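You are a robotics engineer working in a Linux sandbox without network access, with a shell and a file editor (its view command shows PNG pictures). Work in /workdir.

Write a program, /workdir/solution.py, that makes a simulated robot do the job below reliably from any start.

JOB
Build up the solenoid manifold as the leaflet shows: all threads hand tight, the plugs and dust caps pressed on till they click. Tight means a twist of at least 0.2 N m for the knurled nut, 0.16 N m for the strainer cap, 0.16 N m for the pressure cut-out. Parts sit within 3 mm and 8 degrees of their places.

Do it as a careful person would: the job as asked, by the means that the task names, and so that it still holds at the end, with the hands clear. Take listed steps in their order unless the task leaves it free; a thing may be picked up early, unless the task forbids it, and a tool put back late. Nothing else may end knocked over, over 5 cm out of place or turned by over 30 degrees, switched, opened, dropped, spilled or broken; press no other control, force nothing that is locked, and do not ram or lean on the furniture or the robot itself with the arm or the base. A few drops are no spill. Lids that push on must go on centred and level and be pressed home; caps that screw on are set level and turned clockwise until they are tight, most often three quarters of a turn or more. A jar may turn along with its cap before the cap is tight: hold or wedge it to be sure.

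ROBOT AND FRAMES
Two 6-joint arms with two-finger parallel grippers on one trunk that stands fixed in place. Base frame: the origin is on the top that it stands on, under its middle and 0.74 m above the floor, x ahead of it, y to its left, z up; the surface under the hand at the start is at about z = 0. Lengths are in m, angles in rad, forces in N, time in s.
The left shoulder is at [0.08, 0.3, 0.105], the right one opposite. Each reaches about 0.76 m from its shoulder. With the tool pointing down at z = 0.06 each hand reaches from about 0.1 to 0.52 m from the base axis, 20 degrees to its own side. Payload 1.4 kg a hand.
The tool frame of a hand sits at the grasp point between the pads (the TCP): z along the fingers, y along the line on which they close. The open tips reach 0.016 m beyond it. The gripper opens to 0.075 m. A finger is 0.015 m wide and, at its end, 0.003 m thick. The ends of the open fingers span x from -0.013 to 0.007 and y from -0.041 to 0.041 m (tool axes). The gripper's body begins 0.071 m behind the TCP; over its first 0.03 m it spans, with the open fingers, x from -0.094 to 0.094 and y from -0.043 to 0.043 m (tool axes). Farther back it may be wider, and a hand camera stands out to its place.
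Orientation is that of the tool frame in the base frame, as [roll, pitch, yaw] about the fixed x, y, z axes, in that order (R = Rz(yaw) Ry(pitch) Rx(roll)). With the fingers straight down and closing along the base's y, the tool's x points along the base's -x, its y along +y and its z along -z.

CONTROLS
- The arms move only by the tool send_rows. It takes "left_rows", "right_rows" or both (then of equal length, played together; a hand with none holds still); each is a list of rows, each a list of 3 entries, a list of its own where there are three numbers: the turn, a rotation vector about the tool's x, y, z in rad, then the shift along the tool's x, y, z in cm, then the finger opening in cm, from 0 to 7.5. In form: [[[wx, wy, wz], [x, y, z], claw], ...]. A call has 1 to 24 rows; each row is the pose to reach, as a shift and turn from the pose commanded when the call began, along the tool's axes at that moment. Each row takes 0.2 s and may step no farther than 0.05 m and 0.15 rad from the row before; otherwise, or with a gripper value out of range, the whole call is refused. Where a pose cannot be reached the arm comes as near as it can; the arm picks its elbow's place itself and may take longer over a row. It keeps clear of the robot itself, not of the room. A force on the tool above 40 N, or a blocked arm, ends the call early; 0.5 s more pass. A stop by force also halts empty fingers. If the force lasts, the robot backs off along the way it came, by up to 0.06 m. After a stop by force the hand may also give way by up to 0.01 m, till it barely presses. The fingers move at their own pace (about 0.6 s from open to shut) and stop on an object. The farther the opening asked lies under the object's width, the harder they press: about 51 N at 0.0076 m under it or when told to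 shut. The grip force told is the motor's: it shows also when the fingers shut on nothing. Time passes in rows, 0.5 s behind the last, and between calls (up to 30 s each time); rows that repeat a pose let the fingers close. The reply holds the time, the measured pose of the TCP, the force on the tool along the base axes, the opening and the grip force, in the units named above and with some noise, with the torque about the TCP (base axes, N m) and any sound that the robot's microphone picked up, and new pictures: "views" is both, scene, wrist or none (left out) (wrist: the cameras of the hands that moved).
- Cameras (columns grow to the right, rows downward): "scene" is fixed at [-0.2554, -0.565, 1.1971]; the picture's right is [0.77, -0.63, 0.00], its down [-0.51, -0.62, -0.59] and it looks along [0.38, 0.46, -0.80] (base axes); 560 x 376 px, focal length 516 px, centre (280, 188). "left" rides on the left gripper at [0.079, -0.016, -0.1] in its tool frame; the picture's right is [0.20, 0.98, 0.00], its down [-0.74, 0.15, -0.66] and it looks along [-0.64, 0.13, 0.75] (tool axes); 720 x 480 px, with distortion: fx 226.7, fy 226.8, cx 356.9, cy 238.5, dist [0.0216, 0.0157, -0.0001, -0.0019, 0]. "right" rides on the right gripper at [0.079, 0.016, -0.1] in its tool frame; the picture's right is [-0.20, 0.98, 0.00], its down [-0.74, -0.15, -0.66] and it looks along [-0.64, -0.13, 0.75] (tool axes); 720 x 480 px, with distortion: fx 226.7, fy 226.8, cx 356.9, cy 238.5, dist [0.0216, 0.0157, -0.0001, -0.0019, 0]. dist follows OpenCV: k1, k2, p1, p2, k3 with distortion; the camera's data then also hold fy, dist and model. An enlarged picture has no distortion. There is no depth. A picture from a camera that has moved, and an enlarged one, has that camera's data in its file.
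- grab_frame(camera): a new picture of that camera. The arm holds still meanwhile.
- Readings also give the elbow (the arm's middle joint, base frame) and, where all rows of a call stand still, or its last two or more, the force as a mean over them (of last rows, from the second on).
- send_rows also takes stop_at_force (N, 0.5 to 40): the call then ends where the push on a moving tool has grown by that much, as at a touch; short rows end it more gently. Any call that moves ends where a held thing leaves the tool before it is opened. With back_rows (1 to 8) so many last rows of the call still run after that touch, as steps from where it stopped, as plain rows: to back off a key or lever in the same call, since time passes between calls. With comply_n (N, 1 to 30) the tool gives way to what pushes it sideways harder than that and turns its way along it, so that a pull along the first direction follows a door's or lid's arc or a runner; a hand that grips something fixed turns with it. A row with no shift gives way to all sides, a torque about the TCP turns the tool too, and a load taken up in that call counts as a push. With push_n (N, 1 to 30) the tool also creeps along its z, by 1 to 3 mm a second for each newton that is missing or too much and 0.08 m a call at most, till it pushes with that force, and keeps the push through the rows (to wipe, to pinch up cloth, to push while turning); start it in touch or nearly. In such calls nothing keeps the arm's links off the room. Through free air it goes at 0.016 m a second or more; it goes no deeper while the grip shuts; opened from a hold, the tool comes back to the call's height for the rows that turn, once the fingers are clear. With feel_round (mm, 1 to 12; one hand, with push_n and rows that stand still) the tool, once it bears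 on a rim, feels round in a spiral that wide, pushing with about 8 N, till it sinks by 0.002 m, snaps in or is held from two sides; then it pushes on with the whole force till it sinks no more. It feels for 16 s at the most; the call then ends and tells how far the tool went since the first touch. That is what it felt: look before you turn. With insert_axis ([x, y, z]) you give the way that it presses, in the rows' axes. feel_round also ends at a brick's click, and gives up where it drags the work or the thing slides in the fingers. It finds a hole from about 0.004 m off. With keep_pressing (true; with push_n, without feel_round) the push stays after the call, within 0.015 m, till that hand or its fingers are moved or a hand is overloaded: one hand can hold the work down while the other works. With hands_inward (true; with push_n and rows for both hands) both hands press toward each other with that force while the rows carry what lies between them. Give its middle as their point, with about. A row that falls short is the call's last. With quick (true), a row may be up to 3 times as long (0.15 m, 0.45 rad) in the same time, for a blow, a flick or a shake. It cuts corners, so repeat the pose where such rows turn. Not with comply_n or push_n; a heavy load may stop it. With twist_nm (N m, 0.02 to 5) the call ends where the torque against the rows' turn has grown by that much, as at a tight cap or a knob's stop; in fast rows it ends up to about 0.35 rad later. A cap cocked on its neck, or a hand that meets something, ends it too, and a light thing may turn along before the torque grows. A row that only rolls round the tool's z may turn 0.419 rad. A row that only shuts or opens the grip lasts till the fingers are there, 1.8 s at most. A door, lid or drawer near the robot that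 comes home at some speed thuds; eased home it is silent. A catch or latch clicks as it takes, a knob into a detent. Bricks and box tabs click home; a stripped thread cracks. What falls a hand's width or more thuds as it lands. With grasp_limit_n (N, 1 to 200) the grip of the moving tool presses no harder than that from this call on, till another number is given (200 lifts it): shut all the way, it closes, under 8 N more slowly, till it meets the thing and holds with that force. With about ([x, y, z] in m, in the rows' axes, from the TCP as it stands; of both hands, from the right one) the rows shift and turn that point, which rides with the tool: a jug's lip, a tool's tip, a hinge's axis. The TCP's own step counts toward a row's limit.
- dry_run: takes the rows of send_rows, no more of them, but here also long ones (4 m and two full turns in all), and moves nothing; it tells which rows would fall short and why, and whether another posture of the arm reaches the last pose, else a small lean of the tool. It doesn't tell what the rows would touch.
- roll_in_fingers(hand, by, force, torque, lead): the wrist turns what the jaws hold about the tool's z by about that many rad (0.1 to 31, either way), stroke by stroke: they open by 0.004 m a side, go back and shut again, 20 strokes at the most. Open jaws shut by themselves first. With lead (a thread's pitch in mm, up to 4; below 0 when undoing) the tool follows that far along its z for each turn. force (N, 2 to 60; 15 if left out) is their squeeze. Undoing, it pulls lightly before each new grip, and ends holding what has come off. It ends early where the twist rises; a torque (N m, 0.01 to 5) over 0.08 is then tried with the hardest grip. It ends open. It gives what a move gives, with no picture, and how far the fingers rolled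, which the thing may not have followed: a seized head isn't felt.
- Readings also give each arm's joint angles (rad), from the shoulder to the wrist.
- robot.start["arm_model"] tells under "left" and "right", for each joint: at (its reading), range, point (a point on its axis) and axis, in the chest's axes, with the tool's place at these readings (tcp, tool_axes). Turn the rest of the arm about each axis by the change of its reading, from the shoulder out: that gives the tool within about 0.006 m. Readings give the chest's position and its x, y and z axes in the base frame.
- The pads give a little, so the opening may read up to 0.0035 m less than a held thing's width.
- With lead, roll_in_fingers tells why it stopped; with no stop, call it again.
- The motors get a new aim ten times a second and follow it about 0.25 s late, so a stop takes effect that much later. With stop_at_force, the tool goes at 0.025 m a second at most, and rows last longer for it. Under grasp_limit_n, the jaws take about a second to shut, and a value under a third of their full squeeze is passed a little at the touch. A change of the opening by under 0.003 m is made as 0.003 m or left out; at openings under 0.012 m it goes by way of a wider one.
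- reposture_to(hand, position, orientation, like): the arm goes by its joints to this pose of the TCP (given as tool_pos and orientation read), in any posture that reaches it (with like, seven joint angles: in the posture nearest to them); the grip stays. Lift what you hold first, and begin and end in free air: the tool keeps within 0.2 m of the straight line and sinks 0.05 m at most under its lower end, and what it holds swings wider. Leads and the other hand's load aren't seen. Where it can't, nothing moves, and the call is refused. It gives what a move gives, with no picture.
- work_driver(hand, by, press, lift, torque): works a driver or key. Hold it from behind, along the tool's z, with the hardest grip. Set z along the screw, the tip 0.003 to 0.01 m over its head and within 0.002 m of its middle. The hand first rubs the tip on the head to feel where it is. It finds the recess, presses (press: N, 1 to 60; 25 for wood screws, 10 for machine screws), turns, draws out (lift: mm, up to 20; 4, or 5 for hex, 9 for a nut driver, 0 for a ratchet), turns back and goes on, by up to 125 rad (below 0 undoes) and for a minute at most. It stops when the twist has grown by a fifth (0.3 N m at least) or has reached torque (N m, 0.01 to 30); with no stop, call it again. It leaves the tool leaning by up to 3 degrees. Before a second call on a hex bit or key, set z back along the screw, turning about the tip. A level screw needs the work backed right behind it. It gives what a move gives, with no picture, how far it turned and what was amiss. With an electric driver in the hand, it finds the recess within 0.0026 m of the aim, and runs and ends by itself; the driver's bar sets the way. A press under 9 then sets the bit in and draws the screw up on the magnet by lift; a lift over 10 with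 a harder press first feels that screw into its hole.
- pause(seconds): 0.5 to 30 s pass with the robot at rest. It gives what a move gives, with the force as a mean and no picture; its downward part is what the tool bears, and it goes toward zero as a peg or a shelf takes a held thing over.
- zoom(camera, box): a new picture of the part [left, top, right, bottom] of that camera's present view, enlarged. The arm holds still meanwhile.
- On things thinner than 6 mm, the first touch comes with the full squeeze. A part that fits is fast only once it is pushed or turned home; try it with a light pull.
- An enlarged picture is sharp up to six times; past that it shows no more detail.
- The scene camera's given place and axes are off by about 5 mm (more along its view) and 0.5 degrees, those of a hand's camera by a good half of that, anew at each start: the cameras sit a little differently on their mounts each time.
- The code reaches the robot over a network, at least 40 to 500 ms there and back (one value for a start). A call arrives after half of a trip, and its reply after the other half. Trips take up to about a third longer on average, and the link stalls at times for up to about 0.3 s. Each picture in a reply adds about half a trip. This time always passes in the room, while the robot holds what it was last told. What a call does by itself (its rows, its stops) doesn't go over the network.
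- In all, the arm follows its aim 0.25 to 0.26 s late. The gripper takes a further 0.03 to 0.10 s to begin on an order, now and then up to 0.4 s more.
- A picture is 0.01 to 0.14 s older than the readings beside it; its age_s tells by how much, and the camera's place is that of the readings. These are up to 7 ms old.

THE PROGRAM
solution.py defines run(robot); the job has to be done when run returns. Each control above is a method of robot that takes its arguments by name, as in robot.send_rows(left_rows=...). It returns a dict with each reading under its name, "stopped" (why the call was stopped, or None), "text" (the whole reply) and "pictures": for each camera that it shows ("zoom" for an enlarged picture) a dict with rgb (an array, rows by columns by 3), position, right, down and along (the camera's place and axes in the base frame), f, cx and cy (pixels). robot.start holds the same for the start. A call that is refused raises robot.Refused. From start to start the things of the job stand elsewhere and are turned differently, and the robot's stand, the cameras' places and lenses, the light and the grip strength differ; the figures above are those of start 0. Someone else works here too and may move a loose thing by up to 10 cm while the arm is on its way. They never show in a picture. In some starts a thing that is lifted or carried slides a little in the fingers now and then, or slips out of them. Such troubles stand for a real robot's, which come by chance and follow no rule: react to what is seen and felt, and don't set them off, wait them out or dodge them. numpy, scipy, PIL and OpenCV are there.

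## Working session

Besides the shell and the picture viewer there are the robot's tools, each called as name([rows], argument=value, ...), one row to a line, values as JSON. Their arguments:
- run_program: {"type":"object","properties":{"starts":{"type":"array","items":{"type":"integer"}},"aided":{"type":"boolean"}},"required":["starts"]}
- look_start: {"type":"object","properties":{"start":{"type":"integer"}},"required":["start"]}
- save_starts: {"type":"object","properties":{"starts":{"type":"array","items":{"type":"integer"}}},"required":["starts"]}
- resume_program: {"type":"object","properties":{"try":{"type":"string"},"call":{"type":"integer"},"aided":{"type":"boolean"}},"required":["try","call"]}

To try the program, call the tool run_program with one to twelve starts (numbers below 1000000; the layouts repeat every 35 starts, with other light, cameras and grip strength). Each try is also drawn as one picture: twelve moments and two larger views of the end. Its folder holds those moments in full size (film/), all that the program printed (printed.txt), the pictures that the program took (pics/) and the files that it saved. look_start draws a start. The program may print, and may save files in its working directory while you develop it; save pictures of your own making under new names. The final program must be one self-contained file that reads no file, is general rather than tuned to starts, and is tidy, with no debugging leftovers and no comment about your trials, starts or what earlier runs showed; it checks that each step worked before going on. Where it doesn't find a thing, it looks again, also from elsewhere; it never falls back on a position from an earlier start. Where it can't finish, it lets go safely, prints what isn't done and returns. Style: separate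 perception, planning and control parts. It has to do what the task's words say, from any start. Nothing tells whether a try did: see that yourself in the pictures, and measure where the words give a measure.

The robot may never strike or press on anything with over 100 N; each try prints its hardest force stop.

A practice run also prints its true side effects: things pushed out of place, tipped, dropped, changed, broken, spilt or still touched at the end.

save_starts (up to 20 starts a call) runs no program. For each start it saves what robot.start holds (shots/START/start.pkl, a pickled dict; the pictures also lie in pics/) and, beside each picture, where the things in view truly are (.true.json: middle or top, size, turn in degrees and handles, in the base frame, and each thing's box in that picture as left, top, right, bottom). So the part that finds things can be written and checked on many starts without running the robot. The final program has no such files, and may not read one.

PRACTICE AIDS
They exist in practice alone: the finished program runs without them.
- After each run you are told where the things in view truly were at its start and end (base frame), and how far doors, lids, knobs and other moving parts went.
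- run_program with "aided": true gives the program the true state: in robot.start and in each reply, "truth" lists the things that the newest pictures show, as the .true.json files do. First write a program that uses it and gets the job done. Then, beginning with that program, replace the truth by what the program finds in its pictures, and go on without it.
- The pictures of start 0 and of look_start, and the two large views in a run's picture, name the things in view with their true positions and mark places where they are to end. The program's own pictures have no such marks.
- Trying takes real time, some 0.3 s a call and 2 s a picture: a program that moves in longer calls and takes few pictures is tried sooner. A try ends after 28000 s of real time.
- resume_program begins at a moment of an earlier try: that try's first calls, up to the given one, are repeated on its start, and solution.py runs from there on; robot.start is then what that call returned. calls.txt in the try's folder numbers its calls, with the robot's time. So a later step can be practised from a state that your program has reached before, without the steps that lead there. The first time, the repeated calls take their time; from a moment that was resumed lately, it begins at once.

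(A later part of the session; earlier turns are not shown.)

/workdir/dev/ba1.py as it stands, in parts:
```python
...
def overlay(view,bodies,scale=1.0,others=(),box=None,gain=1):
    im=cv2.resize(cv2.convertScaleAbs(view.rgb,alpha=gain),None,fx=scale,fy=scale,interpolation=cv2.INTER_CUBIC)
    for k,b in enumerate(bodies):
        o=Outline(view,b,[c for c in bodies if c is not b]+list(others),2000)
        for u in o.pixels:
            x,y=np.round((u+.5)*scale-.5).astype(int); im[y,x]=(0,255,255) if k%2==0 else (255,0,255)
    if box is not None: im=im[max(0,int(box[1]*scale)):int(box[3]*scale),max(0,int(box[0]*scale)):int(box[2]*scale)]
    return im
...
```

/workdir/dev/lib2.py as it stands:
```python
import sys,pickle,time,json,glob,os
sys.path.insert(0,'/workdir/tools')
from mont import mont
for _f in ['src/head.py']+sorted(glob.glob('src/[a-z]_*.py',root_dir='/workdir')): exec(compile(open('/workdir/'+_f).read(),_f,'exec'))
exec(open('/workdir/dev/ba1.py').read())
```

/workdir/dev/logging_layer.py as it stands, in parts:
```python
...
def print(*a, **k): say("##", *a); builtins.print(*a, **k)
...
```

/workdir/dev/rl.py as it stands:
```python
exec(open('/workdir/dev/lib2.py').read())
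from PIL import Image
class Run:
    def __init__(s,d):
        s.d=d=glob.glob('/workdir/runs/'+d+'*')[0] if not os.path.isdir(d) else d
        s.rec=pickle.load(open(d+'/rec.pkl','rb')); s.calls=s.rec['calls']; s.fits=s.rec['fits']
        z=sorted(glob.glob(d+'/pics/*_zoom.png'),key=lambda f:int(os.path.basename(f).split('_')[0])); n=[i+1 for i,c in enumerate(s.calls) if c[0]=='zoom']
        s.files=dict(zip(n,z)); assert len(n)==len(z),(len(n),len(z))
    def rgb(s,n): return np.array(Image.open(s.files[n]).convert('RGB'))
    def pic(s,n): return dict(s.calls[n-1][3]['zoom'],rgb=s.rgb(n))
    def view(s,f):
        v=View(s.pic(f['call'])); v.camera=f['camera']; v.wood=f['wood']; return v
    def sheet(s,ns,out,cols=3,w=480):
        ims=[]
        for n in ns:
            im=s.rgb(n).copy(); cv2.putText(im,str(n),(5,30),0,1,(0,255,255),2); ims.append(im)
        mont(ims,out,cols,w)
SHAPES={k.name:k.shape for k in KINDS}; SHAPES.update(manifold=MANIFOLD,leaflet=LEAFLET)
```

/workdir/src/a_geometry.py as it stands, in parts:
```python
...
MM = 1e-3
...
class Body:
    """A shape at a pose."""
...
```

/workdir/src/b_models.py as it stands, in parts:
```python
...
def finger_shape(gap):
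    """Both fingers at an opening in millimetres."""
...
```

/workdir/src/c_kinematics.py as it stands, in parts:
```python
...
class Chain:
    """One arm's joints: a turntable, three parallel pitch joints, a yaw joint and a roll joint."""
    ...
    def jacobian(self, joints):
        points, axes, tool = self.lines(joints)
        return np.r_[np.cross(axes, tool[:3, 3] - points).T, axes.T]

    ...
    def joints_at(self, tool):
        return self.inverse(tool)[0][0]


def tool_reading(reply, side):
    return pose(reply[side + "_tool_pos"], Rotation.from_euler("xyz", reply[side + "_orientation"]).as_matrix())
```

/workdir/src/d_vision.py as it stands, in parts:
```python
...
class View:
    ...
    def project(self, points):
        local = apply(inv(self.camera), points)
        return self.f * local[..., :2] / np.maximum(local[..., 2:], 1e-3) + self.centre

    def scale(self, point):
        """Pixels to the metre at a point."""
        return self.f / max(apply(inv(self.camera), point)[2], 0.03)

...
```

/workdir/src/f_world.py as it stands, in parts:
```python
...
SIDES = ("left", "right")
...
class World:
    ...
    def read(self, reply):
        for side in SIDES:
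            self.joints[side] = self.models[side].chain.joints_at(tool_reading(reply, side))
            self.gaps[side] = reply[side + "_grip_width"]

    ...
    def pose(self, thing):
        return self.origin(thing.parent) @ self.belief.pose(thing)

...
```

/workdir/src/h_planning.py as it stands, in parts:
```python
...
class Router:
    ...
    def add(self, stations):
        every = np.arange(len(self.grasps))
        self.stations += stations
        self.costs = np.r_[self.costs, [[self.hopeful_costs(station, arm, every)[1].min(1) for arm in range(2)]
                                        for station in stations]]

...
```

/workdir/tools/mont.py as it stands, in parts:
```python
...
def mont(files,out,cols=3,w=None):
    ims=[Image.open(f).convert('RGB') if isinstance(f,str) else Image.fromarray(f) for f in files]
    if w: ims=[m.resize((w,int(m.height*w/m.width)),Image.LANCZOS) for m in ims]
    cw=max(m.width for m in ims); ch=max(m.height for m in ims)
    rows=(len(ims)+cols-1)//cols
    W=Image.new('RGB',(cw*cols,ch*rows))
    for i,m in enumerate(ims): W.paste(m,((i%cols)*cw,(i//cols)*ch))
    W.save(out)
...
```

```bash
cd /workdir; for s in 1 5; do grep -E "^## " runs/015_start$s/log.txt | cut -c1-120 | tr '\n' ';'; echo; done;  awk '/^== fit_on coil plug/{c++; p=(c==1)} /^  plan/{p=0} p' runs/015_start1/log.txt | grep -v -E "miss|arrive" | sed -E 's/(seal ring|valve coil) \[[^;]*; //g' | cut -c1-200 | head -60
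```

```text
## missing ['red dust cap', 'blue dust cap', 'green coil', 'knurled nut', 'knurled nut'];## seated mesh strainer [-147.9   -0.5   52.8];## lg.norm(world.frame(part)[:3, 3] - goal.frame[:3, 3]));## lg.norm(world.frame(part)[:3, 3] - goal.frame[:3, 3]));## seated strainer cap [-147.8   -0.2   78.4];## seated pressure cut-out [148.    0.1  66. ];## trouble stopped in row 2 (left hand): the held thing left the tool; the commanded pose i;## seated seal ring [ 0.  -1.9 52.1];## seated seal ring [70.8  0.8 52. ];## held part not confirmed;## seated blue coil [-71.9   0.5  47.6];## lg.norm(world.frame(part)[:3, 3] - goal.frame[:3, 3]));## seated red coil [71.9  0.2 56.1];## seated knurled nut [-71.5  -0.1  98.5];## lg.norm(world.frame(part)[:3, 3] - goal.frame[:3, 3]));## lg.norm(world.frame(part)[:3, 3] - goal.frame[:3, 3]));## held part not confirmed;## held part not confirmed;## held part not confirmed;## seated coil plug [-72. -39.  65.];## held part not confirmed;## held part not confirmed;## held part not confirmed;## seated coil plug [  0.  -39.   55.3];## held part not confirmed;## held part not confirmed;## seated coil plug [ 71.8 -38.9  72.2];
## missing ['red coil', 'knurled nut'];## trouble the mesh strainer is not where it was;## seated red dust cap [-147.8   61.5   58.5];## seated blue dust cap [148.   61.9  57.9];## seated strainer cap [-147.3    0.1   78.8];## trouble the arm fell short;## seated seal ring [-71.5  -1.8  52.5];## trouble stopped in row 1 (left hand): the held thing left the tool; the commanded pose i;## seated seal ring [72.5 -1.8 52.6];## seated blue coil [-72.1   0.1  56.2];## seated green coil [ 0.4 -0.1 48. ];## lg.norm(world.frame(part)[:3, 3] - goal.frame[:3, 3]));## trouble the knurled nut is not where it was;## seated knurled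 nut [ 0.6  0.2 99.4];## lg.norm(world.frame(part)[:3, 3] - goal.frame[:3, 3]));## trouble the arm fell short;## held part not confirmed;## held part not confirmed;## seated coil plug [  0.  -39.   69.4];## held part not confirmed;## held part not confirmed;## held part not confirmed;## seated coil plug [ 72.  -39.   58.9];
== fit_on coil plug
[609 1173s] send l 8  gap 24.4 g 31.1 F [-2.6, 1.4, -1.0] T [-0.04, -0.05, 0.02]  
[610] zoom left
    fit left manifold q0.72 n868 s0.8 | 0.3 0.6 -0.3 0.1 0.0 0.1
[611] zoom left
    fit left coil plug q0.28 n571 s1.4 | -0.4 -0.0 -0.2 0.2 -0.4 0.2
    fit left coil plug q0.28 n571 s0.8 | -0.4 -0.1 -0.2 0.1 -0.4 0.2
## held part not confirmed
[612 1176s] send l 4  gap 24.4 g 31.0 F [0.6, -0.2, 0.5] T [0.01, 0.0, 0.04]  
[613 1178s] send l 3  gap 24.4 g 31.1 F [1.9, -0.9, 1.4] T [-0.01, 0.0, 0.02]  
[614 1179s] send l 3  gap 24.4 g 31.6 F [-0.4, -0.2, -1.8] T [0.02, -0.01, 0.04]  
[615 1180s] send l 3  gap 24.4 g 31.1 F [3.7, -1.3, 1.0] T [0.05, 0.03, -0.03]  
[616] zoom left
    fit left manifold q0.68 n893 s0.5 | -0.0 -0.2 -0.1 -0.1 0.0 0.0
    fit left coil plug q0.28 n405 s0.1 | -1.1 0.1 0.4 -0.1 -0.1 0.1
    fit left coil plug q0.28 n401 s0.2 | -0.7 0.1 0.5 -0.3 -1.5 0.0
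    TRUTH coil plug [0.304, 0.175, 0.102] -99.0 0 [0.083, 0.12]
    AT look [-0.4  0.3 83.1] tilt [-0.   0.1] F [ 3.7 -1.3  1. ]
[617 1183s] send l 3  gap 24.4 g 31.3 F [1.6, -1.2, 0.5] T [0.04, 0.02, -0.03]  
[618 1185s] send l 3  gap 24.4 g 31.4 F [1.9, -0.2, 0.3] T [0.01, 0.03, -0.01]  
    AT hover [ 0.1 -0.2 79.3] tilt [-0.   0.1] F [ 1.9 -0.2  0.3]
[619 1186s] send l 5  gap 24.4 g 31.4 F [1.4, -1.0, -0.9] T [0.06, 0.02, -0.03]  
    AT 75.0 [-0.1  0.4 75.8] tilt [-0.  0.] F [ 1.4 -1.  -0.9]
[620] zoom left
    fit left manifold q0.67 n869 s3.4 | -0.3 -0.5 -0.0 -0.0 0.0 -0.0
    fit left coil plug q0.26 n377 s0.6 | -0.5 0.0 -0.6 0.2 -0.4 0.2
    fit left coil plug q0.26 n376 s0.6 | -0.4 0.0 -0.6 0.2 -0.4 0.2
    TRUTH coil plug [0.304, 0.175, 0.094] -99.0 0 [0.076, 0.112]
    AT look [-0.4  0.5 75.9] tilt [0. 0.] F [ 1.4 -1.  -0.9]
[621 1190s] send l 4  gap 24.4 g 31.4 F [1.5, -1.2, 0.3] T [0.03, -0.02, -0.02]  
    AT 72.0 [-0.5 -0.  72.9] tilt [ 0. -0.] F [ 1.5 -1.2  0.3]
[622] zoom left
    fit left manifold q0.69 n848 s0.5 | 0.2 -0.2 0.0 -0.0 0.0 -0.0
    fit left coil plug q0.31 n358 s0.1 | -0.2 0.1 0.1 -0.0 -0.4 0.1
    fit left coil plug q0.31 n360 s0.1 | -0.2 0.1 0.0 -0.1 -0.5 0.0
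    TRUTH coil plug [0.303, 0.176, 0.091] -99.0 0 [0.073, 0.109]
    AT look [-0.5 -0.1 72.8] tilt [ 0. -0.] F [ 1.5 -1.2  0.3]
[623 1193s] send l 4  gap 24.4 g 31.1 F [1.3, -0.2, 1.2] T [0.04, 0.01, -0.01]  
    AT 69.0 [-0.4 -0.1 70.3] tilt [-0.1 -0. ] F [ 1.3 -0.2  1.2]
[624 1194s] send l 4  gap 24.4 g 31.1 F [1.3, -0.6, 0.3] T [0.04, 0.0, -0.01]  
    AT 66.0 [-0.4  0.1 68.1] tilt [-0.1 -0.1] F [ 1.3 -0.6  0.3]
[625 1196s] send l 4  gap 24.4 g 31.4 F [2.1, -1.4, 2.4] T [0.09, 0.06, 0.01]  
    AT 63.0 [-0.2  0.3 66.9] tilt [-0.1 -0.1] F [ 2.1 -1.4  2.4]
[626 1197s] send l 4  gap 24.4 g 31.4 F [2.7, -1.8, 4.5] T [0.05, 0.03, 0.0]  
    AT 60.0 [ 0.   0.2 65.7] tilt [-0.1 -0.2] F [ 2.7 -1.8  4.5]
[627 1199s] send l 4  gap 24.4 g 31.2 F [4.1, -2.1, 7.1] T [0.02, 0.06, -0.04]  
    AT 57.0 [-0.1  0.4 65.2] tilt [-0.1 -0.2] F [ 4.1 -2.1  7.1]
[628 1200s] send l 4  gap 24.4 g 31.8 F [4.7, -1.9, 9.1] T [0.09, 0.01, 0.01]  
    AT 54.0 [-0.4  0.5 64.4] tilt [-0.2 -0.5] F [ 4.7 -1.9  9.1]
[629 1202s] send l 4  gap 24.4 g 31.6 F [3.1, -1.2, 8.7] T [0.05, 0.02, 0.01]  
    AT 51.0 [ 0.1  0.3 64.1] tilt [-0.2 -0.8] F [ 3.1 -1.2  8.7]
[630] zoom left
    fit left manifold q0.70 n851 s1.6 | -0.0 -0.3 -0.3 -0.0 -0.0 -0.0
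    fit left coil plug q0.33 n418 s0.3 | -0.2 0.0 -0.2 -0.4 -0.7 0.0
    fit left coil plug q0.33 n419 s0.3 | -0.2 0.0 -0.2 -0.4 -0.7 0.0
    TRUTH coil plug [0.303, 0.176, 0.083] -99.0 1 [0.065, 0.101]
    AT look [-0.1  0.3 64.3] tilt [-0.3 -0.8] F [ 3.1 -1.2  8.7]
    AT  [-0.1  0.3 64.3] tilt [-0.3 -0.8] F [ 3.1 -1.2  8.7]
[631 1206s] send l 8  gap 24.4 g 31.2 F [-2.3, 2.0, -1.9] T [-0.01, 0.03, 0.0]  
    AT end [-0.5 -0.2 65. ] tilt [-0.1 -0.5] F [-2.3  2.  -1.9]
```

```bash
cd /workdir; cat > solution.py <<'P'
import numpy as np
def run(robot):
    def show(tag, r):
        extra=[l for l in r["text"].split("\n") if l.strip() and not l.lstrip().startswith(("left_","right_","chest","left joints","right joints"))]
        t=[(x["name"],x["foot_top_z"],x["tilt"]) for x in (r.get("truth") or []) if x["name"]=="dust cap"]
        print(tag, r["left_tool_pos"], r["left_orientation"], r["left_contact_force"], r.get("left_mean force"), extra, t)
    still=[[[0,0,0],[0,0,0],0]]
    for n in (8,12,16,20,24,27,30):
        r=robot.send_rows(left_rows=still*12,push_n=n,keep_pressing=True); show(n,r)
        show("z",robot.zoom(camera="left",box=[240,160,480,320]))
    r=robot.send_rows(left_rows=still*3); show("still",r)
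    r=robot.send_rows(left_rows=still*12,push_n=2); show("2",r)
    r=robot.send_rows(left_rows=[[[0,0,0],[0,0,0],3]]*3); show("open",r)
    r=robot.send_rows(left_rows=[[[0,0,0],[0,0,-1.0*k],3] for k in range(1,4)]); show("up",r)
    show("z",robot.zoom(camera="left",box=[240,160,480,320]))
P
```

```text
(no output)
```

resume_program(try="015_start0", call=88, aided=true)

```text
start 0: the program crashed; ended at 146 s after 2 calls; force stops 0; side effects: vm red cap is still touched; picture: runs/016_start0/film.png
truly, at the start (base frame, m): seal ring middle [0.221, 0.168, 0.004], turned 94.0 degrees; valve coil middle [0.174, 0.244, 0.02], turned -83.0 degrees; seal ring middle [0.328, 0.429, 0.004], turned 26.0 degrees; valve coil middle [0.252, 0.263, 0.02], turned 174.0 degrees; seal ring middle [0.377, 0.496, 0.004], turned 117.0 degrees; valve coil middle [0.451, 0.272, 0.02], turned -176.0 degrees; mesh strainer middle [0.502, 0.408, 0.024], turned 157.0 degrees; knurled nut middle [0.087, 0.135, 0.008], turned 127.0 degrees; coil plug middle [0.244, 0.093, 0.013], turned -1.0 degrees; knurled nut middle [0.145, 0.039, 0.008], turned -115.0 degrees; coil plug middle [0.357, 0.045, 0.021], turned 24.0 degrees; knurled nut middle [0.457, 0.031, 0.008], turned 108.0 degrees; coil plug middle [0.181, -0.092, 0.013], turned 8.0 degrees; strainer cap middle [0.275, 0.642, 0.014], turned -152.0 degrees; pressure cut-out middle [0.227, -0.3, 0.013], turned -18.0 degrees; dust cap middle [0.458, 0.095, 0.008], turned -158.0 degrees
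truly, at the end (base frame, m): seal ring middle [0.221, 0.168, 0.004], turned 94.0 degrees; valve coil middle [0.174, 0.244, 0.02], turned -83.0 degrees; seal ring middle [0.328, 0.429, 0.004], turned 26.0 degrees; valve coil middle [0.252, 0.263, 0.02], turned 174.0 degrees; seal ring middle [0.377, 0.496, 0.004], turned 117.0 degrees; valve coil middle [0.451, 0.272, 0.02], turned -176.0 degrees; mesh strainer middle [0.346, 0.314, 0.076], turned 157.0 degrees; knurled nut middle [0.087, 0.135, 0.008], turned 127.0 degrees; coil plug middle [0.244, 0.093, 0.013], turned -1.0 degrees; knurled nut middle [0.145, 0.039, 0.008], turned -115.0 degrees; coil plug middle [0.357, 0.045, 0.021], turned 24.0 degrees; knurled nut middle [0.457, 0.031, 0.008], turned 108.0 degrees; coil plug middle [0.181, -0.092, 0.013], turned 8.0 degrees; strainer cap middle [0.275, 0.642, 0.014], turned -152.0 degrees; pressure cut-out middle [0.227, -0.3, 0.013], turned -18.0 degrees; dust cap middle [0.408, 0.308, 0.065], turned -55.0 degrees
8 [0.4083, 0.3081, 0.078] [3.14, 0.0, -3.046] [4.5, 0.5, 8.1] [4.73, 0.19, 9.05] ['clock: 145.9'] [('dust cap', [0.057, 0.073], 0)]
Traceback (most recent call last):
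  File "solution.py", line 10, in run
    show("z",robot.zoom(camera="left",box=[240,160,480,320]))
    ~~~~^^^^^^^^^^^^^^^^^^^^^^^^^^^^^^^^^^^^^^^^^^^^^^^^^^^^^
  File "solution.py", line 6, in show
    print(tag, r["left_tool_pos"], r["left_orientation"], r["left_contact_force"], r.get("left_mean force"), extra, t)
               ~^^^^^^^^^^^^^^^^^
KeyError: 'left_tool_pos'
```

```bash
cd /workdir; sed -i 's/print(tag, r\["left_tool_pos"\], r\["left_orientation"\], r\["left_contact_force"\]/print(tag, r.get("left_tool_pos"), r.get("left_orientation"), r.get("left_contact_force")/' solution.py
```

```text
(no output)
```

resume_program(try="015_start0", call=88, aided=true)

```text
start 0: the program ran to its end; ended at 174 s after 19 calls; force stops 0; side effects: none; picture: runs/017_start0/film.png
truly, at the start (base frame, m): seal ring middle [0.221, 0.168, 0.004], turned 94.0 degrees; valve coil middle [0.174, 0.244, 0.02], turned -83.0 degrees; seal ring middle [0.328, 0.429, 0.004], turned 26.0 degrees; valve coil middle [0.252, 0.263, 0.02], turned 174.0 degrees; seal ring middle [0.377, 0.496, 0.004], turned 117.0 degrees; valve coil middle [0.451, 0.272, 0.02], turned -176.0 degrees; mesh strainer middle [0.502, 0.408, 0.024], turned 157.0 degrees; knurled nut middle [0.087, 0.135, 0.008], turned 127.0 degrees; coil plug middle [0.244, 0.093, 0.013], turned -1.0 degrees; knurled nut middle [0.145, 0.039, 0.008], turned -115.0 degrees; coil plug middle [0.357, 0.045, 0.021], turned 24.0 degrees; knurled nut middle [0.457, 0.031, 0.008], turned 108.0 degrees; coil plug middle [0.181, -0.092, 0.013], turned 8.0 degrees; strainer cap middle [0.275, 0.642, 0.014], turned -152.0 degrees; pressure cut-out middle [0.227, -0.3, 0.013], turned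 -18.0 degrees; dust cap middle [0.458, 0.095, 0.008], turned -158.0 degrees
truly, at the end (base frame, m): seal ring middle [0.221, 0.168, 0.004], turned 94.0 degrees; valve coil middle [0.174, 0.244, 0.02], turned -83.0 degrees; seal ring middle [0.328, 0.429, 0.004], turned 26.0 degrees; valve coil middle [0.252, 0.263, 0.02], turned 174.0 degrees; seal ring middle [0.377, 0.496, 0.004], turned 117.0 degrees; valve coil middle [0.451, 0.272, 0.02], turned -176.0 degrees; mesh strainer middle [0.346, 0.314, 0.076], turned 157.0 degrees; knurled nut middle [0.087, 0.135, 0.008], turned 127.0 degrees; coil plug middle [0.244, 0.093, 0.013], turned -1.0 degrees; knurled nut middle [0.145, 0.039, 0.008], turned -115.0 degrees; coil plug middle [0.357, 0.045, 0.021], turned 24.0 degrees; knurled nut middle [0.457, 0.031, 0.008], turned 108.0 degrees; coil plug middle [0.181, -0.092, 0.013], turned 8.0 degrees; strainer cap middle [0.275, 0.642, 0.014], turned -152.0 degrees; pressure cut-out middle [0.227, -0.3, 0.013], turned -18.0 degrees; dust cap middle [0.408, 0.307, 0.064], turned -54.0 degrees
8 [0.4083, 0.3081, 0.078] [3.14, 0.0, -3.046] [4.5, 0.5, 8.1] [4.73, 0.19, 9.05] ['clock: 145.9'] [('dust cap', [0.057, 0.073], 0)]
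z None None None None ['3.02 times; it has an f, cx and cy of its own'] [('dust cap', [0.057, 0.073], 0)]
12 [0.4084, 0.3078, 0.0766] [3.141, 0.016, -3.046] [2.9, -0.3, 12.0] [3.03, 0.22, 12.41] ['clock: 149.3', 'heard: snap'] [('dust cap', [0.056, 0.072], 0)]
z None None None None ['3.02 times; it has an f, cx and cy of its own'] [('dust cap', [0.056, 0.072], 0)]
16 [0.4083, 0.3078, 0.0762] [-3.14, 0.025, -3.046] [3.3, 0.6, 16.7] [3.78, 0.28, 16.81] ['clock: 152.7'] [('dust cap', [0.056, 0.072], 0)]
z None None None None ['3.02 times; it has an f, cx and cy of its own'] [('dust cap', [0.056, 0.072], 0)]
20 [0.408, 0.3076, 0.075] [-3.14, 0.035, -3.046] [3.0, 0.7, 21.5] [2.57, 0.44, 20.23] ['clock: 156.2'] [('dust cap', [0.056, 0.072], 0)]
z None None None None ['3.02 times; it has an f, cx and cy of its own'] [('dust cap', [0.056, 0.072], 0)]
24 [0.408, 0.3077, 0.0743] [-3.14, 0.047, -3.046] [-0.2, 0.2, 22.8] [0.65, 0.36, 23.2] ['clock: 159.6'] [('dust cap', [0.056, 0.072], 0)]
z None None None None ['3.02 times; it has an f, cx and cy of its own'] [('dust cap', [0.056, 0.072], 0)]
27 [0.4066, 0.3077, 0.0708] [-3.14, 0.047, -3.046] [-1.3, 0.1, 27.5] [-0.37, 0.26, 26.94] ['clock: 163.0'] [('dust cap', [0.056, 0.072], 0)]
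z None None None None ['3.02 times; it has an f, cx and cy of its own'] [('dust cap', [0.056, 0.072], 0)]
30 [0.4061, 0.3081, 0.0646] [-3.138, 0.049, -3.046] [-1.3, 0.3, 29.2] [-0.28, 0.11, 29.49] ['clock: 166.4'] [('dust cap', [0.056, 0.072], 0)]
z None None None None ['3.02 times; it has an f, cx and cy of its own'] [('dust cap', [0.056, 0.072], 0)]
still [0.4061, 0.3081, 0.0646] [-3.138, 0.051, -3.046] [-1.0, 0.0, 29.2] [-0.69, -0.01, 29.85] ['clock: 168.0'] [('dust cap', [0.056, 0.072], 0)]
2 [0.4084, 0.308, 0.0715] [-3.14, 0.018, -3.045] [1.8, -0.3, 9.6] [-4.71, -0.28, 13.03] ['clock: 171.1'] [('dust cap', [0.056, 0.072], 0)]
open [0.4097, 0.3086, 0.0574] [3.138, 0.002, -3.047] [1.4, 0.4, 2.4] [0.79, -0.08, 3.25] ['clock: 172.6'] [('dust cap', [0.056, 0.072], 0)]
up [0.4071, 0.3085, 0.0783] [3.136, -0.019, -3.048] [-2.2, 0.4, -1.4] None ['clock: 173.9'] [('dust cap', [0.056, 0.072], 0)]
z None None None None ['3.02 times; it has an f, cx and cy of its own'] [('dust cap', [0.056, 0.072], 0)]
```

```bash
cd /workdir; cat > /tmp/k.py <<'P'
exec(open('/workdir/dev/rl.py').read())
for name in ('015_start0','015_start1','015_start5'):
    R=Run(name); st=R.rec['start']
    ch={s:Chain(st['arm_model'][s],np.array(st['chest position'])) for s in SIDES}
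    cmd={s:tool_reading(st,s) for s in SIDES}; ok={s:True for s in SIDES}; D=[];T=[]; msgs=set()
    for n,kw,r,p in R.calls:
        if n!='send_rows': continue
        s='left' if 'left_rows' in kw else 'right'; row=kw[s+'_rows'][-1]
        cmd[s]=cmd[s]@pose(np.array(row[1])/100,row[0])
        if r['stopped'] or 'out of reach' in r['text']: ok[s]=False; msgs.add(r['stopped'] or [l for l in r['text'].split('\n') if 'reach' in l][0])
        if not ok[s]: continue
        q=ch[s].joints_at(tool_reading(r,s)); qc=ch[s].joints_at(cmd[s])
        w=np.r_[r[s+'_contact_force'],r[s+'_torque']]
        D.append(qc-q); T.append(-ch[s].jacobian(q).T@w)
    D,T=np.array(D),np.array(T)
    print(name,len(D))
    for j in range(6):
        k=np.polyfit(D[:,j],T[:,j],1); print(j,k.round(2),'corr',np.corrcoef(D[:,j],T[:,j])[0,1].round(2),'sd',D[:,j].std().round(4),'max',np.abs(D[:,j]).max().round(3))
    for m in list(msgs)[:5]: print(m)
print([k for k in r])
P
python3 /tmp/k.py
```

```text
015_start0 268
0 [12.47  0.01] corr 0.19 sd 0.0032 max 0.011
1 [41.14  0.02] corr 0.44 sd 0.0083 max 0.036
2 [42.61  0.3 ] corr 0.45 sd 0.0099 max 0.036
3 [-13.43   0.12] corr -0.2 sd 0.0087 max 0.046
4 [ 1.68 -0.  ] corr 0.09 sd 0.0058 max 0.023
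5 [-0.34 -0.  ] corr -0.03 sd 0.0062 max 0.021
stopped in row 7 (left hand): the held thing left the tool; the commanded pose is now the measured one
stopped in row 7 (right hand): the torque grew by the amount asked; the commanded pose is now the measured one
stopped in row 23 (left hand): the torque grew by the amount asked; the commanded pose is now the measured one
stopped in row 3 (left hand): the torque grew by the amount asked; the commanded pose is now the measured one
015_start1 172
0 [6.73 0.01] corr 0.11 sd 0.003 max 0.01
1 [-0.32  0.03] corr -0.01 sd 0.0067 max 0.019
2 [26.9   0.24] corr 0.39 sd 0.0098 max 0.031
3 [-12.3    0.16] corr -0.19 sd 0.0065 max 0.016
4 [5.24 0.01] corr 0.2 sd 0.0039 max 0.01
5 [-0.81 -0.  ] corr -0.07 sd 0.0059 max 0.029
stopped in row 22 (right hand): the torque grew by the amount asked; the commanded pose is now the measured one
stopped in row 2 (left hand): the held thing left the tool; the commanded pose is now the measured one
stopped in row 3 (right hand): the torque grew by the amount asked; the commanded pose is now the measured one
stopped in row 3 (left hand): the torque grew by the amount asked; the commanded pose is now the measured one
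015_start5 201
0 [ 8.29 -0.01] corr 0.11 sd 0.0028 max 0.016
1 [63.92  0.29] corr 0.61 sd 0.0075 max 0.035
2 [71.14  0.06] corr 0.74 sd 0.0094 max 0.038
3 [-10.91   0.06] corr -0.22 sd 0.0094 max 0.044
4 [-2.2   0.01] corr -0.09 sd 0.0044 max 0.013
5 [ 0.86 -0.01] corr 0.08 sd 0.0055 max 0.036
stopped in row 1 (left hand): the held thing left the tool; the commanded pose is now the measured one
stopped in row 5 (left hand): the torque grew by the amount asked; the commanded pose is now the measured one
left hand out of reach, approached as far as the arm can: row 1 (row 1: the arm would meet the robot's body; short by 0.003 m and 0.017 rad)
left hand out of reach, approached as far as the arm can: row 2 (row 2: the arm would meet the robot's body; short by 0.009 m and 0.0 rad)
['stopped', 'text', '2.37 times; it has an f, cx and cy of its own', 'truth']
```

```bash
cd /workdir; cat > /tmp/k.py <<'P'
exec(open('/workdir/dev/rl.py').read())
for name in ('015_start0','015_start1','015_start5'):
    R=Run(name); st=R.rec['start']
    ch={s:Chain(st['arm_model'][s],np.array(st['chest position'])) for s in SIDES}
    cmd={s:tool_reading(st,s) for s in SIDES}; ok={s:True for s in SIDES}
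    for i,(n,kw,r,p) in enumerate(R.calls):
        if n!='send_rows': continue
        s='left' if 'left_rows' in kw else 'right'; row=kw[s+'_rows'][-1]
        cmd[s]=cmd[s]@pose(np.array(row[1])/100,row[0])
        if 'out of reach' in r['text']: print('   OOR',i+1,s,ch[s].joints_at(tool_reading(r,s)).round(2),r[s+'_tool_pos'],r[s+'_orientation'],r[s+'_grip_width'])
        if r['stopped'] or 'out of reach' in r['text']: ok[s]=False
        if not ok[s] or r[s+'_contact_force'][2]<7: continue
        q=ch[s].joints_at(tool_reading(r,s)); qc=ch[s].joints_at(cmd[s])
        w=np.r_[r.get(s+'_mean force',r[s+'_contact_force']),r[s+'_torque']]
        t=-ch[s].jacobian(q).T@w
        print(name[-1],i+1,s[0],w[:3],'dq',((qc-q)*1000).round(),'tau',t.round(2),'K',(t/(qc-q))[1:4].round())
P
python3 /tmp/k.py
```

```text
0 90 l [5.27 0.02 8.24] dq [ -1.  13.  24. -32.   2.  -0.] tau [-0.04  2.85  3.06  0.88  0.04 -0.01] K [221. 129. -28.]
0 91 l [2.27 0.44 9.1 ] dq [ -2.  21.  24. -33.   2.   1.] tau [ 0.16  3.05  2.48  0.14 -0.01 -0.01] K [142. 105.  -4.]
0 92 l [2.66 0.37 8.67] dq [ -2.  29.  24. -36.   2.   0.] tau [0.1  2.97 2.55 0.32 0.01 0.02] K [101. 105.  -9.]
0 93 l [ 3.02  0.33 11.15] dq [ -2.  31.  33. -46.   2.   1.] tau [ 0.07  3.72  3.1   0.23 -0.02  0.02] K [119.  94.  -5.]
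0 130 l [ 3.2  -3.34  8.53] dq [ -2.  23.  25. -29.  -2.  -2.] tau [-0.16  3.52  3.08  0.97  0.08  0.  ] K [153. 125. -34.]
0 131 l [ 3.75 -3.54 10.59] dq [ -3.  27.  29. -34.  -2.  -2.] tau [-0.04  4.44  3.78  1.15  0.08 -0.03] K [164. 131. -34.]
0 132 l [ 3.81 -3.13 11.18] dq [ -3.  35.  27. -34.  -3.  -2.] tau [0.1  4.68 3.91 1.13 0.   0.  ] K [132. 147. -33.]
5 65 l [5.02 1.65 9.46] dq [  1.  14.  33. -34.  -1.   1.] tau [ 0.14  3.6   3.48  1.03 -0.03 -0.03] K [256. 105. -30.]
5 66 l [4.87 1.56 9.9 ] dq [  1.  19.  37. -40.  -1.   1.] tau [ 0.14  3.74  3.53  0.97 -0.02 -0.05] K [193.  95. -24.]
5 67 l [ 3.96  1.95 11.06] dq [  0.  29.  35. -39.  -0.   3.] tau [ 0.33  4.2   3.68  0.83 -0.07  0.02] K [143. 106. -21.]
5 68 l [ 2.68  1.3  11.84] dq [  1.  35.  38. -44.   1.   3.] tau [ 0.21  4.38  3.45  0.43 -0.01  0.01] K [124.  92. -10.]
5 106 l [ 3.6  -1.89  8.51] dq [  1.  21.  25. -33.   2.   1.] tau [ 0.05  3.1   2.93  0.72  0.01 -0.03] K [145. 119. -22.]
5 107 l [ 3.18 -1.82 10.32] dq [  1.  23.  33. -43.   2.   0.] tau [ 0.01  3.81  3.32  0.66 -0.01 -0.04] K [166. 100. -15.]
   OOR 245 left [ 1.18 -0.57  2.66  0.36  1.65  0.07] [0.1603, 0.0823, 0.0455] [3.128, 0.696, 2.061] 0.0432
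   OOR 533 left [-0.34 -0.5   2.87  0.79  0.9   1.66] [0.2076, 0.2065, 0.0256] [3.047, -0.663, -1.099] 0.0567
```

```bash
cd /workdir; cat > solution.py <<'P'
import numpy as np
def run(robot):
    def show(tag, r):
        extra=[l for l in r["text"].split("\n") if l.strip() and not l.lstrip().startswith(("left_","right_","chest","left joints","right joints"))]
        t=[(x["foot_top_z"],x["tilt"]) for x in (r.get("truth") or []) if x["name"]=="dust cap"]
        print(tag, r.get("left_tool_pos"), r.get("left_orientation"), r.get("left_grip_width"), r.get("left_finger_force"), r.get("left_contact_force"), r.get("left_mean force"), extra, r.get("heard"), t)
    still=[[[0,0,0],[0,0,0],0]]
    r=robot.send_rows(left_rows=still*10,push_n=16); show(16,r)
    r=robot.send_rows(left_rows=still*3); show("still",r)
    r=robot.send_rows(left_rows=still*3,grasp_limit_n=200); show("hard",r)
    r=robot.send_rows(left_rows=still*12,push_n=30); show(30,r)
    r=robot.send_rows(left_rows=still*3); show("still",r)
    for k in range(5):
        r=robot.send_rows(left_rows=[[[0,0,0],[0,0,-0.8],0]]*3); show("up8",r)
        if r["left_mean force"][2]<1: break
    r=robot.send_rows(left_rows=[[[0,0,0],[0,0,0],3]]*3); show("open",r)
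    r=robot.send_rows(left_rows=[[[0,0,0],[0,0,-1.0*k],3] for k in range(1,4)]); show("up",r)
    show("z",robot.zoom(camera="left",box=[240,160,480,320]))
P
```

```text
(no output)
```

resume_program(try="015_start0", call=88, aided=true)

```text
start 0: the program ran to its end; ended at 162 s after 13 calls; force stops 0; side effects: none; picture: runs/018_start0/film.png
truly, at the start (base frame, m): seal ring middle [0.221, 0.168, 0.004], turned 94.0 degrees; valve coil middle [0.174, 0.244, 0.02], turned -83.0 degrees; seal ring middle [0.328, 0.429, 0.004], turned 26.0 degrees; valve coil middle [0.252, 0.263, 0.02], turned 174.0 degrees; seal ring middle [0.377, 0.496, 0.004], turned 117.0 degrees; valve coil middle [0.451, 0.272, 0.02], turned -176.0 degrees; mesh strainer middle [0.502, 0.408, 0.024], turned 157.0 degrees; knurled nut middle [0.087, 0.135, 0.008], turned 127.0 degrees; coil plug middle [0.244, 0.093, 0.013], turned -1.0 degrees; knurled nut middle [0.145, 0.039, 0.008], turned -115.0 degrees; coil plug middle [0.357, 0.045, 0.021], turned 24.0 degrees; knurled nut middle [0.457, 0.031, 0.008], turned 108.0 degrees; coil plug middle [0.181, -0.092, 0.013], turned 8.0 degrees; strainer cap middle [0.275, 0.642, 0.014], turned -152.0 degrees; pressure cut-out middle [0.227, -0.3, 0.013], turned -18.0 degrees; dust cap middle [0.458, 0.095, 0.008], turned -158.0 degrees
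truly, at the end (base frame, m): seal ring middle [0.221, 0.168, 0.004], turned 94.0 degrees; valve coil middle [0.174, 0.244, 0.02], turned -83.0 degrees; seal ring middle [0.328, 0.429, 0.004], turned 26.0 degrees; valve coil middle [0.252, 0.263, 0.02], turned 174.0 degrees; seal ring middle [0.377, 0.496, 0.004], turned 117.0 degrees; valve coil middle [0.451, 0.272, 0.02], turned -176.0 degrees; mesh strainer middle [0.346, 0.314, 0.076], turned 157.0 degrees; knurled nut middle [0.087, 0.135, 0.008], turned 127.0 degrees; coil plug middle [0.244, 0.093, 0.013], turned -1.0 degrees; knurled nut middle [0.145, 0.039, 0.008], turned -115.0 degrees; coil plug middle [0.357, 0.045, 0.021], turned 24.0 degrees; knurled nut middle [0.457, 0.031, 0.008], turned 108.0 degrees; coil plug middle [0.181, -0.092, 0.013], turned 8.0 degrees; strainer cap middle [0.275, 0.642, 0.014], turned -152.0 degrees; pressure cut-out middle [0.227, -0.3, 0.013], turned -18.0 degrees; dust cap middle [0.408, 0.307, 0.064], turned -54.0 degrees
16 [0.4082, 0.3081, 0.0762] [-3.141, 0.021, -3.046] 0.021 33.3 [3.7, 0.4, 14.0] [4.42, 0.21, 13.23] ['clock: 145.5', 'heard: snap'] snap [([0.056, 0.072], 0)]
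still [0.4083, 0.308, 0.0762] [-3.141, 0.021, -3.046] 0.021 34.2 [2.9, 0.3, 13.4] [2.31, 0.15, 14.27] ['clock: 146.8'] None [([0.056, 0.072], 0)]
hard [0.4082, 0.3081, 0.0761] [-3.14, 0.026, -3.045] 0.021 50.0 [-2.2, 0.7, 12.1] [0.21, -0.43, 13.22] ['clock: 148.1'] None [([0.056, 0.072], 0)]
30 [0.4065, 0.3081, 0.0727] [-3.138, 0.046, -3.046] 0.021 50.4 [0.0, 0.1, 28.2] [0.99, 0.1, 25.12] ['clock: 151.2'] None [([0.056, 0.072], 0)]
still [0.4064, 0.3081, 0.0727] [-3.138, 0.046, -3.046] 0.021 50.5 [-1.1, 0.0, 28.8] [-0.29, 0.42, 28.51] ['clock: 152.6'] None [([0.056, 0.072], 0)]
up8 [0.408, 0.308, 0.0746] [-3.138, 0.051, -3.047] 0.021 50.4 [-1.9, -0.5, 25.1] [-2.23, -0.17, 24.93] ['clock: 153.9'] None [([0.056, 0.072], 0)]
up8 [0.408, 0.3076, 0.0749] [-3.138, 0.049, -3.047] 0.021 50.4 [-4.0, 0.1, 21.3] [-4.13, -0.08, 20.81] ['clock: 155.2'] None [([0.056, 0.072], 0)]
up8 [0.4081, 0.3081, 0.0756] [-3.14, 0.042, -3.047] 0.021 51.0 [-3.3, -0.9, 16.2] [-4.48, -0.4, 15.57] ['clock: 156.5'] None [([0.056, 0.072], 0)]
up8 [0.4083, 0.3084, 0.076] [-3.14, 0.031, -3.046] 0.0208 50.5 [-2.9, 0.2, 12.9] [-4.76, -0.07, 11.89] ['clock: 157.8'] None [([0.056, 0.072], 0)]
up8 [0.4081, 0.3082, 0.0763] [-3.14, 0.028, -3.045] 0.0208 50.0 [-4.8, -0.8, 10.1] [-5.76, -0.42, 8.15] ['clock: 159.1'] None [([0.056, 0.072], 0)]
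open [0.4075, 0.3079, 0.0561] [3.14, -0.016, -3.047] 0.0298 0.0 [-0.3, -0.1, 0.3] [-0.53, 0.15, 2.57] ['clock: 160.6'] None [([0.056, 0.072], 0)]
up [0.4068, 0.3089, 0.0796] [3.14, -0.023, -3.045] 0.0298 0.1 [0.0, 0.0, -1.1] None ['clock: 161.9'] None [([0.056, 0.072], 0)]
z None None None None None None ['3.02 times; it has an f, cx and cy of its own'] None [([0.056, 0.072], 0)]
```

```bash
cd /workdir
cat > /tmp/o.py <<'P'
exec(open('/workdir/dev/rl.py').read())
ims=[]
for name in ('015_start0','015_start1','015_start5'):
    R=Run(name)
    for kind,cnt in (('coil plug',2),('pressure cut-out',1),('seal ring',1)):
        F=[f for f in R.fits if f['shape']==kind and f['name']!='scene' and f['frame'][2,3]>0.04]
        if not F: continue
        for f in [F[-1],F[0]][:cnt]:
            v=R.view(f); b=Body(SHAPES[kind],f['frame']); c=v.project(b.middle); h=0.034*v.scale(b.middle)
            im=overlay(v,[b],400/(2*h),[Body(finger_shape(round(f['gaps'][f['name']]/MM,1)),f['tools'][f['name']])],box=(c[0]-h,c[1]-h,c[0]+h,c[1]+h))
            im=cv2.resize(im,(400,400)); cv2.putText(im,'%s %d q%.2f'%(name[-1],f['call'],f['quality']),(5,20),0,0.6,(255,255,0),2); ims.append(im)
mont(ims,'/tmp/a.png',4,400)
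P
python3 /tmp/o.py
```

```text
(no output)
```

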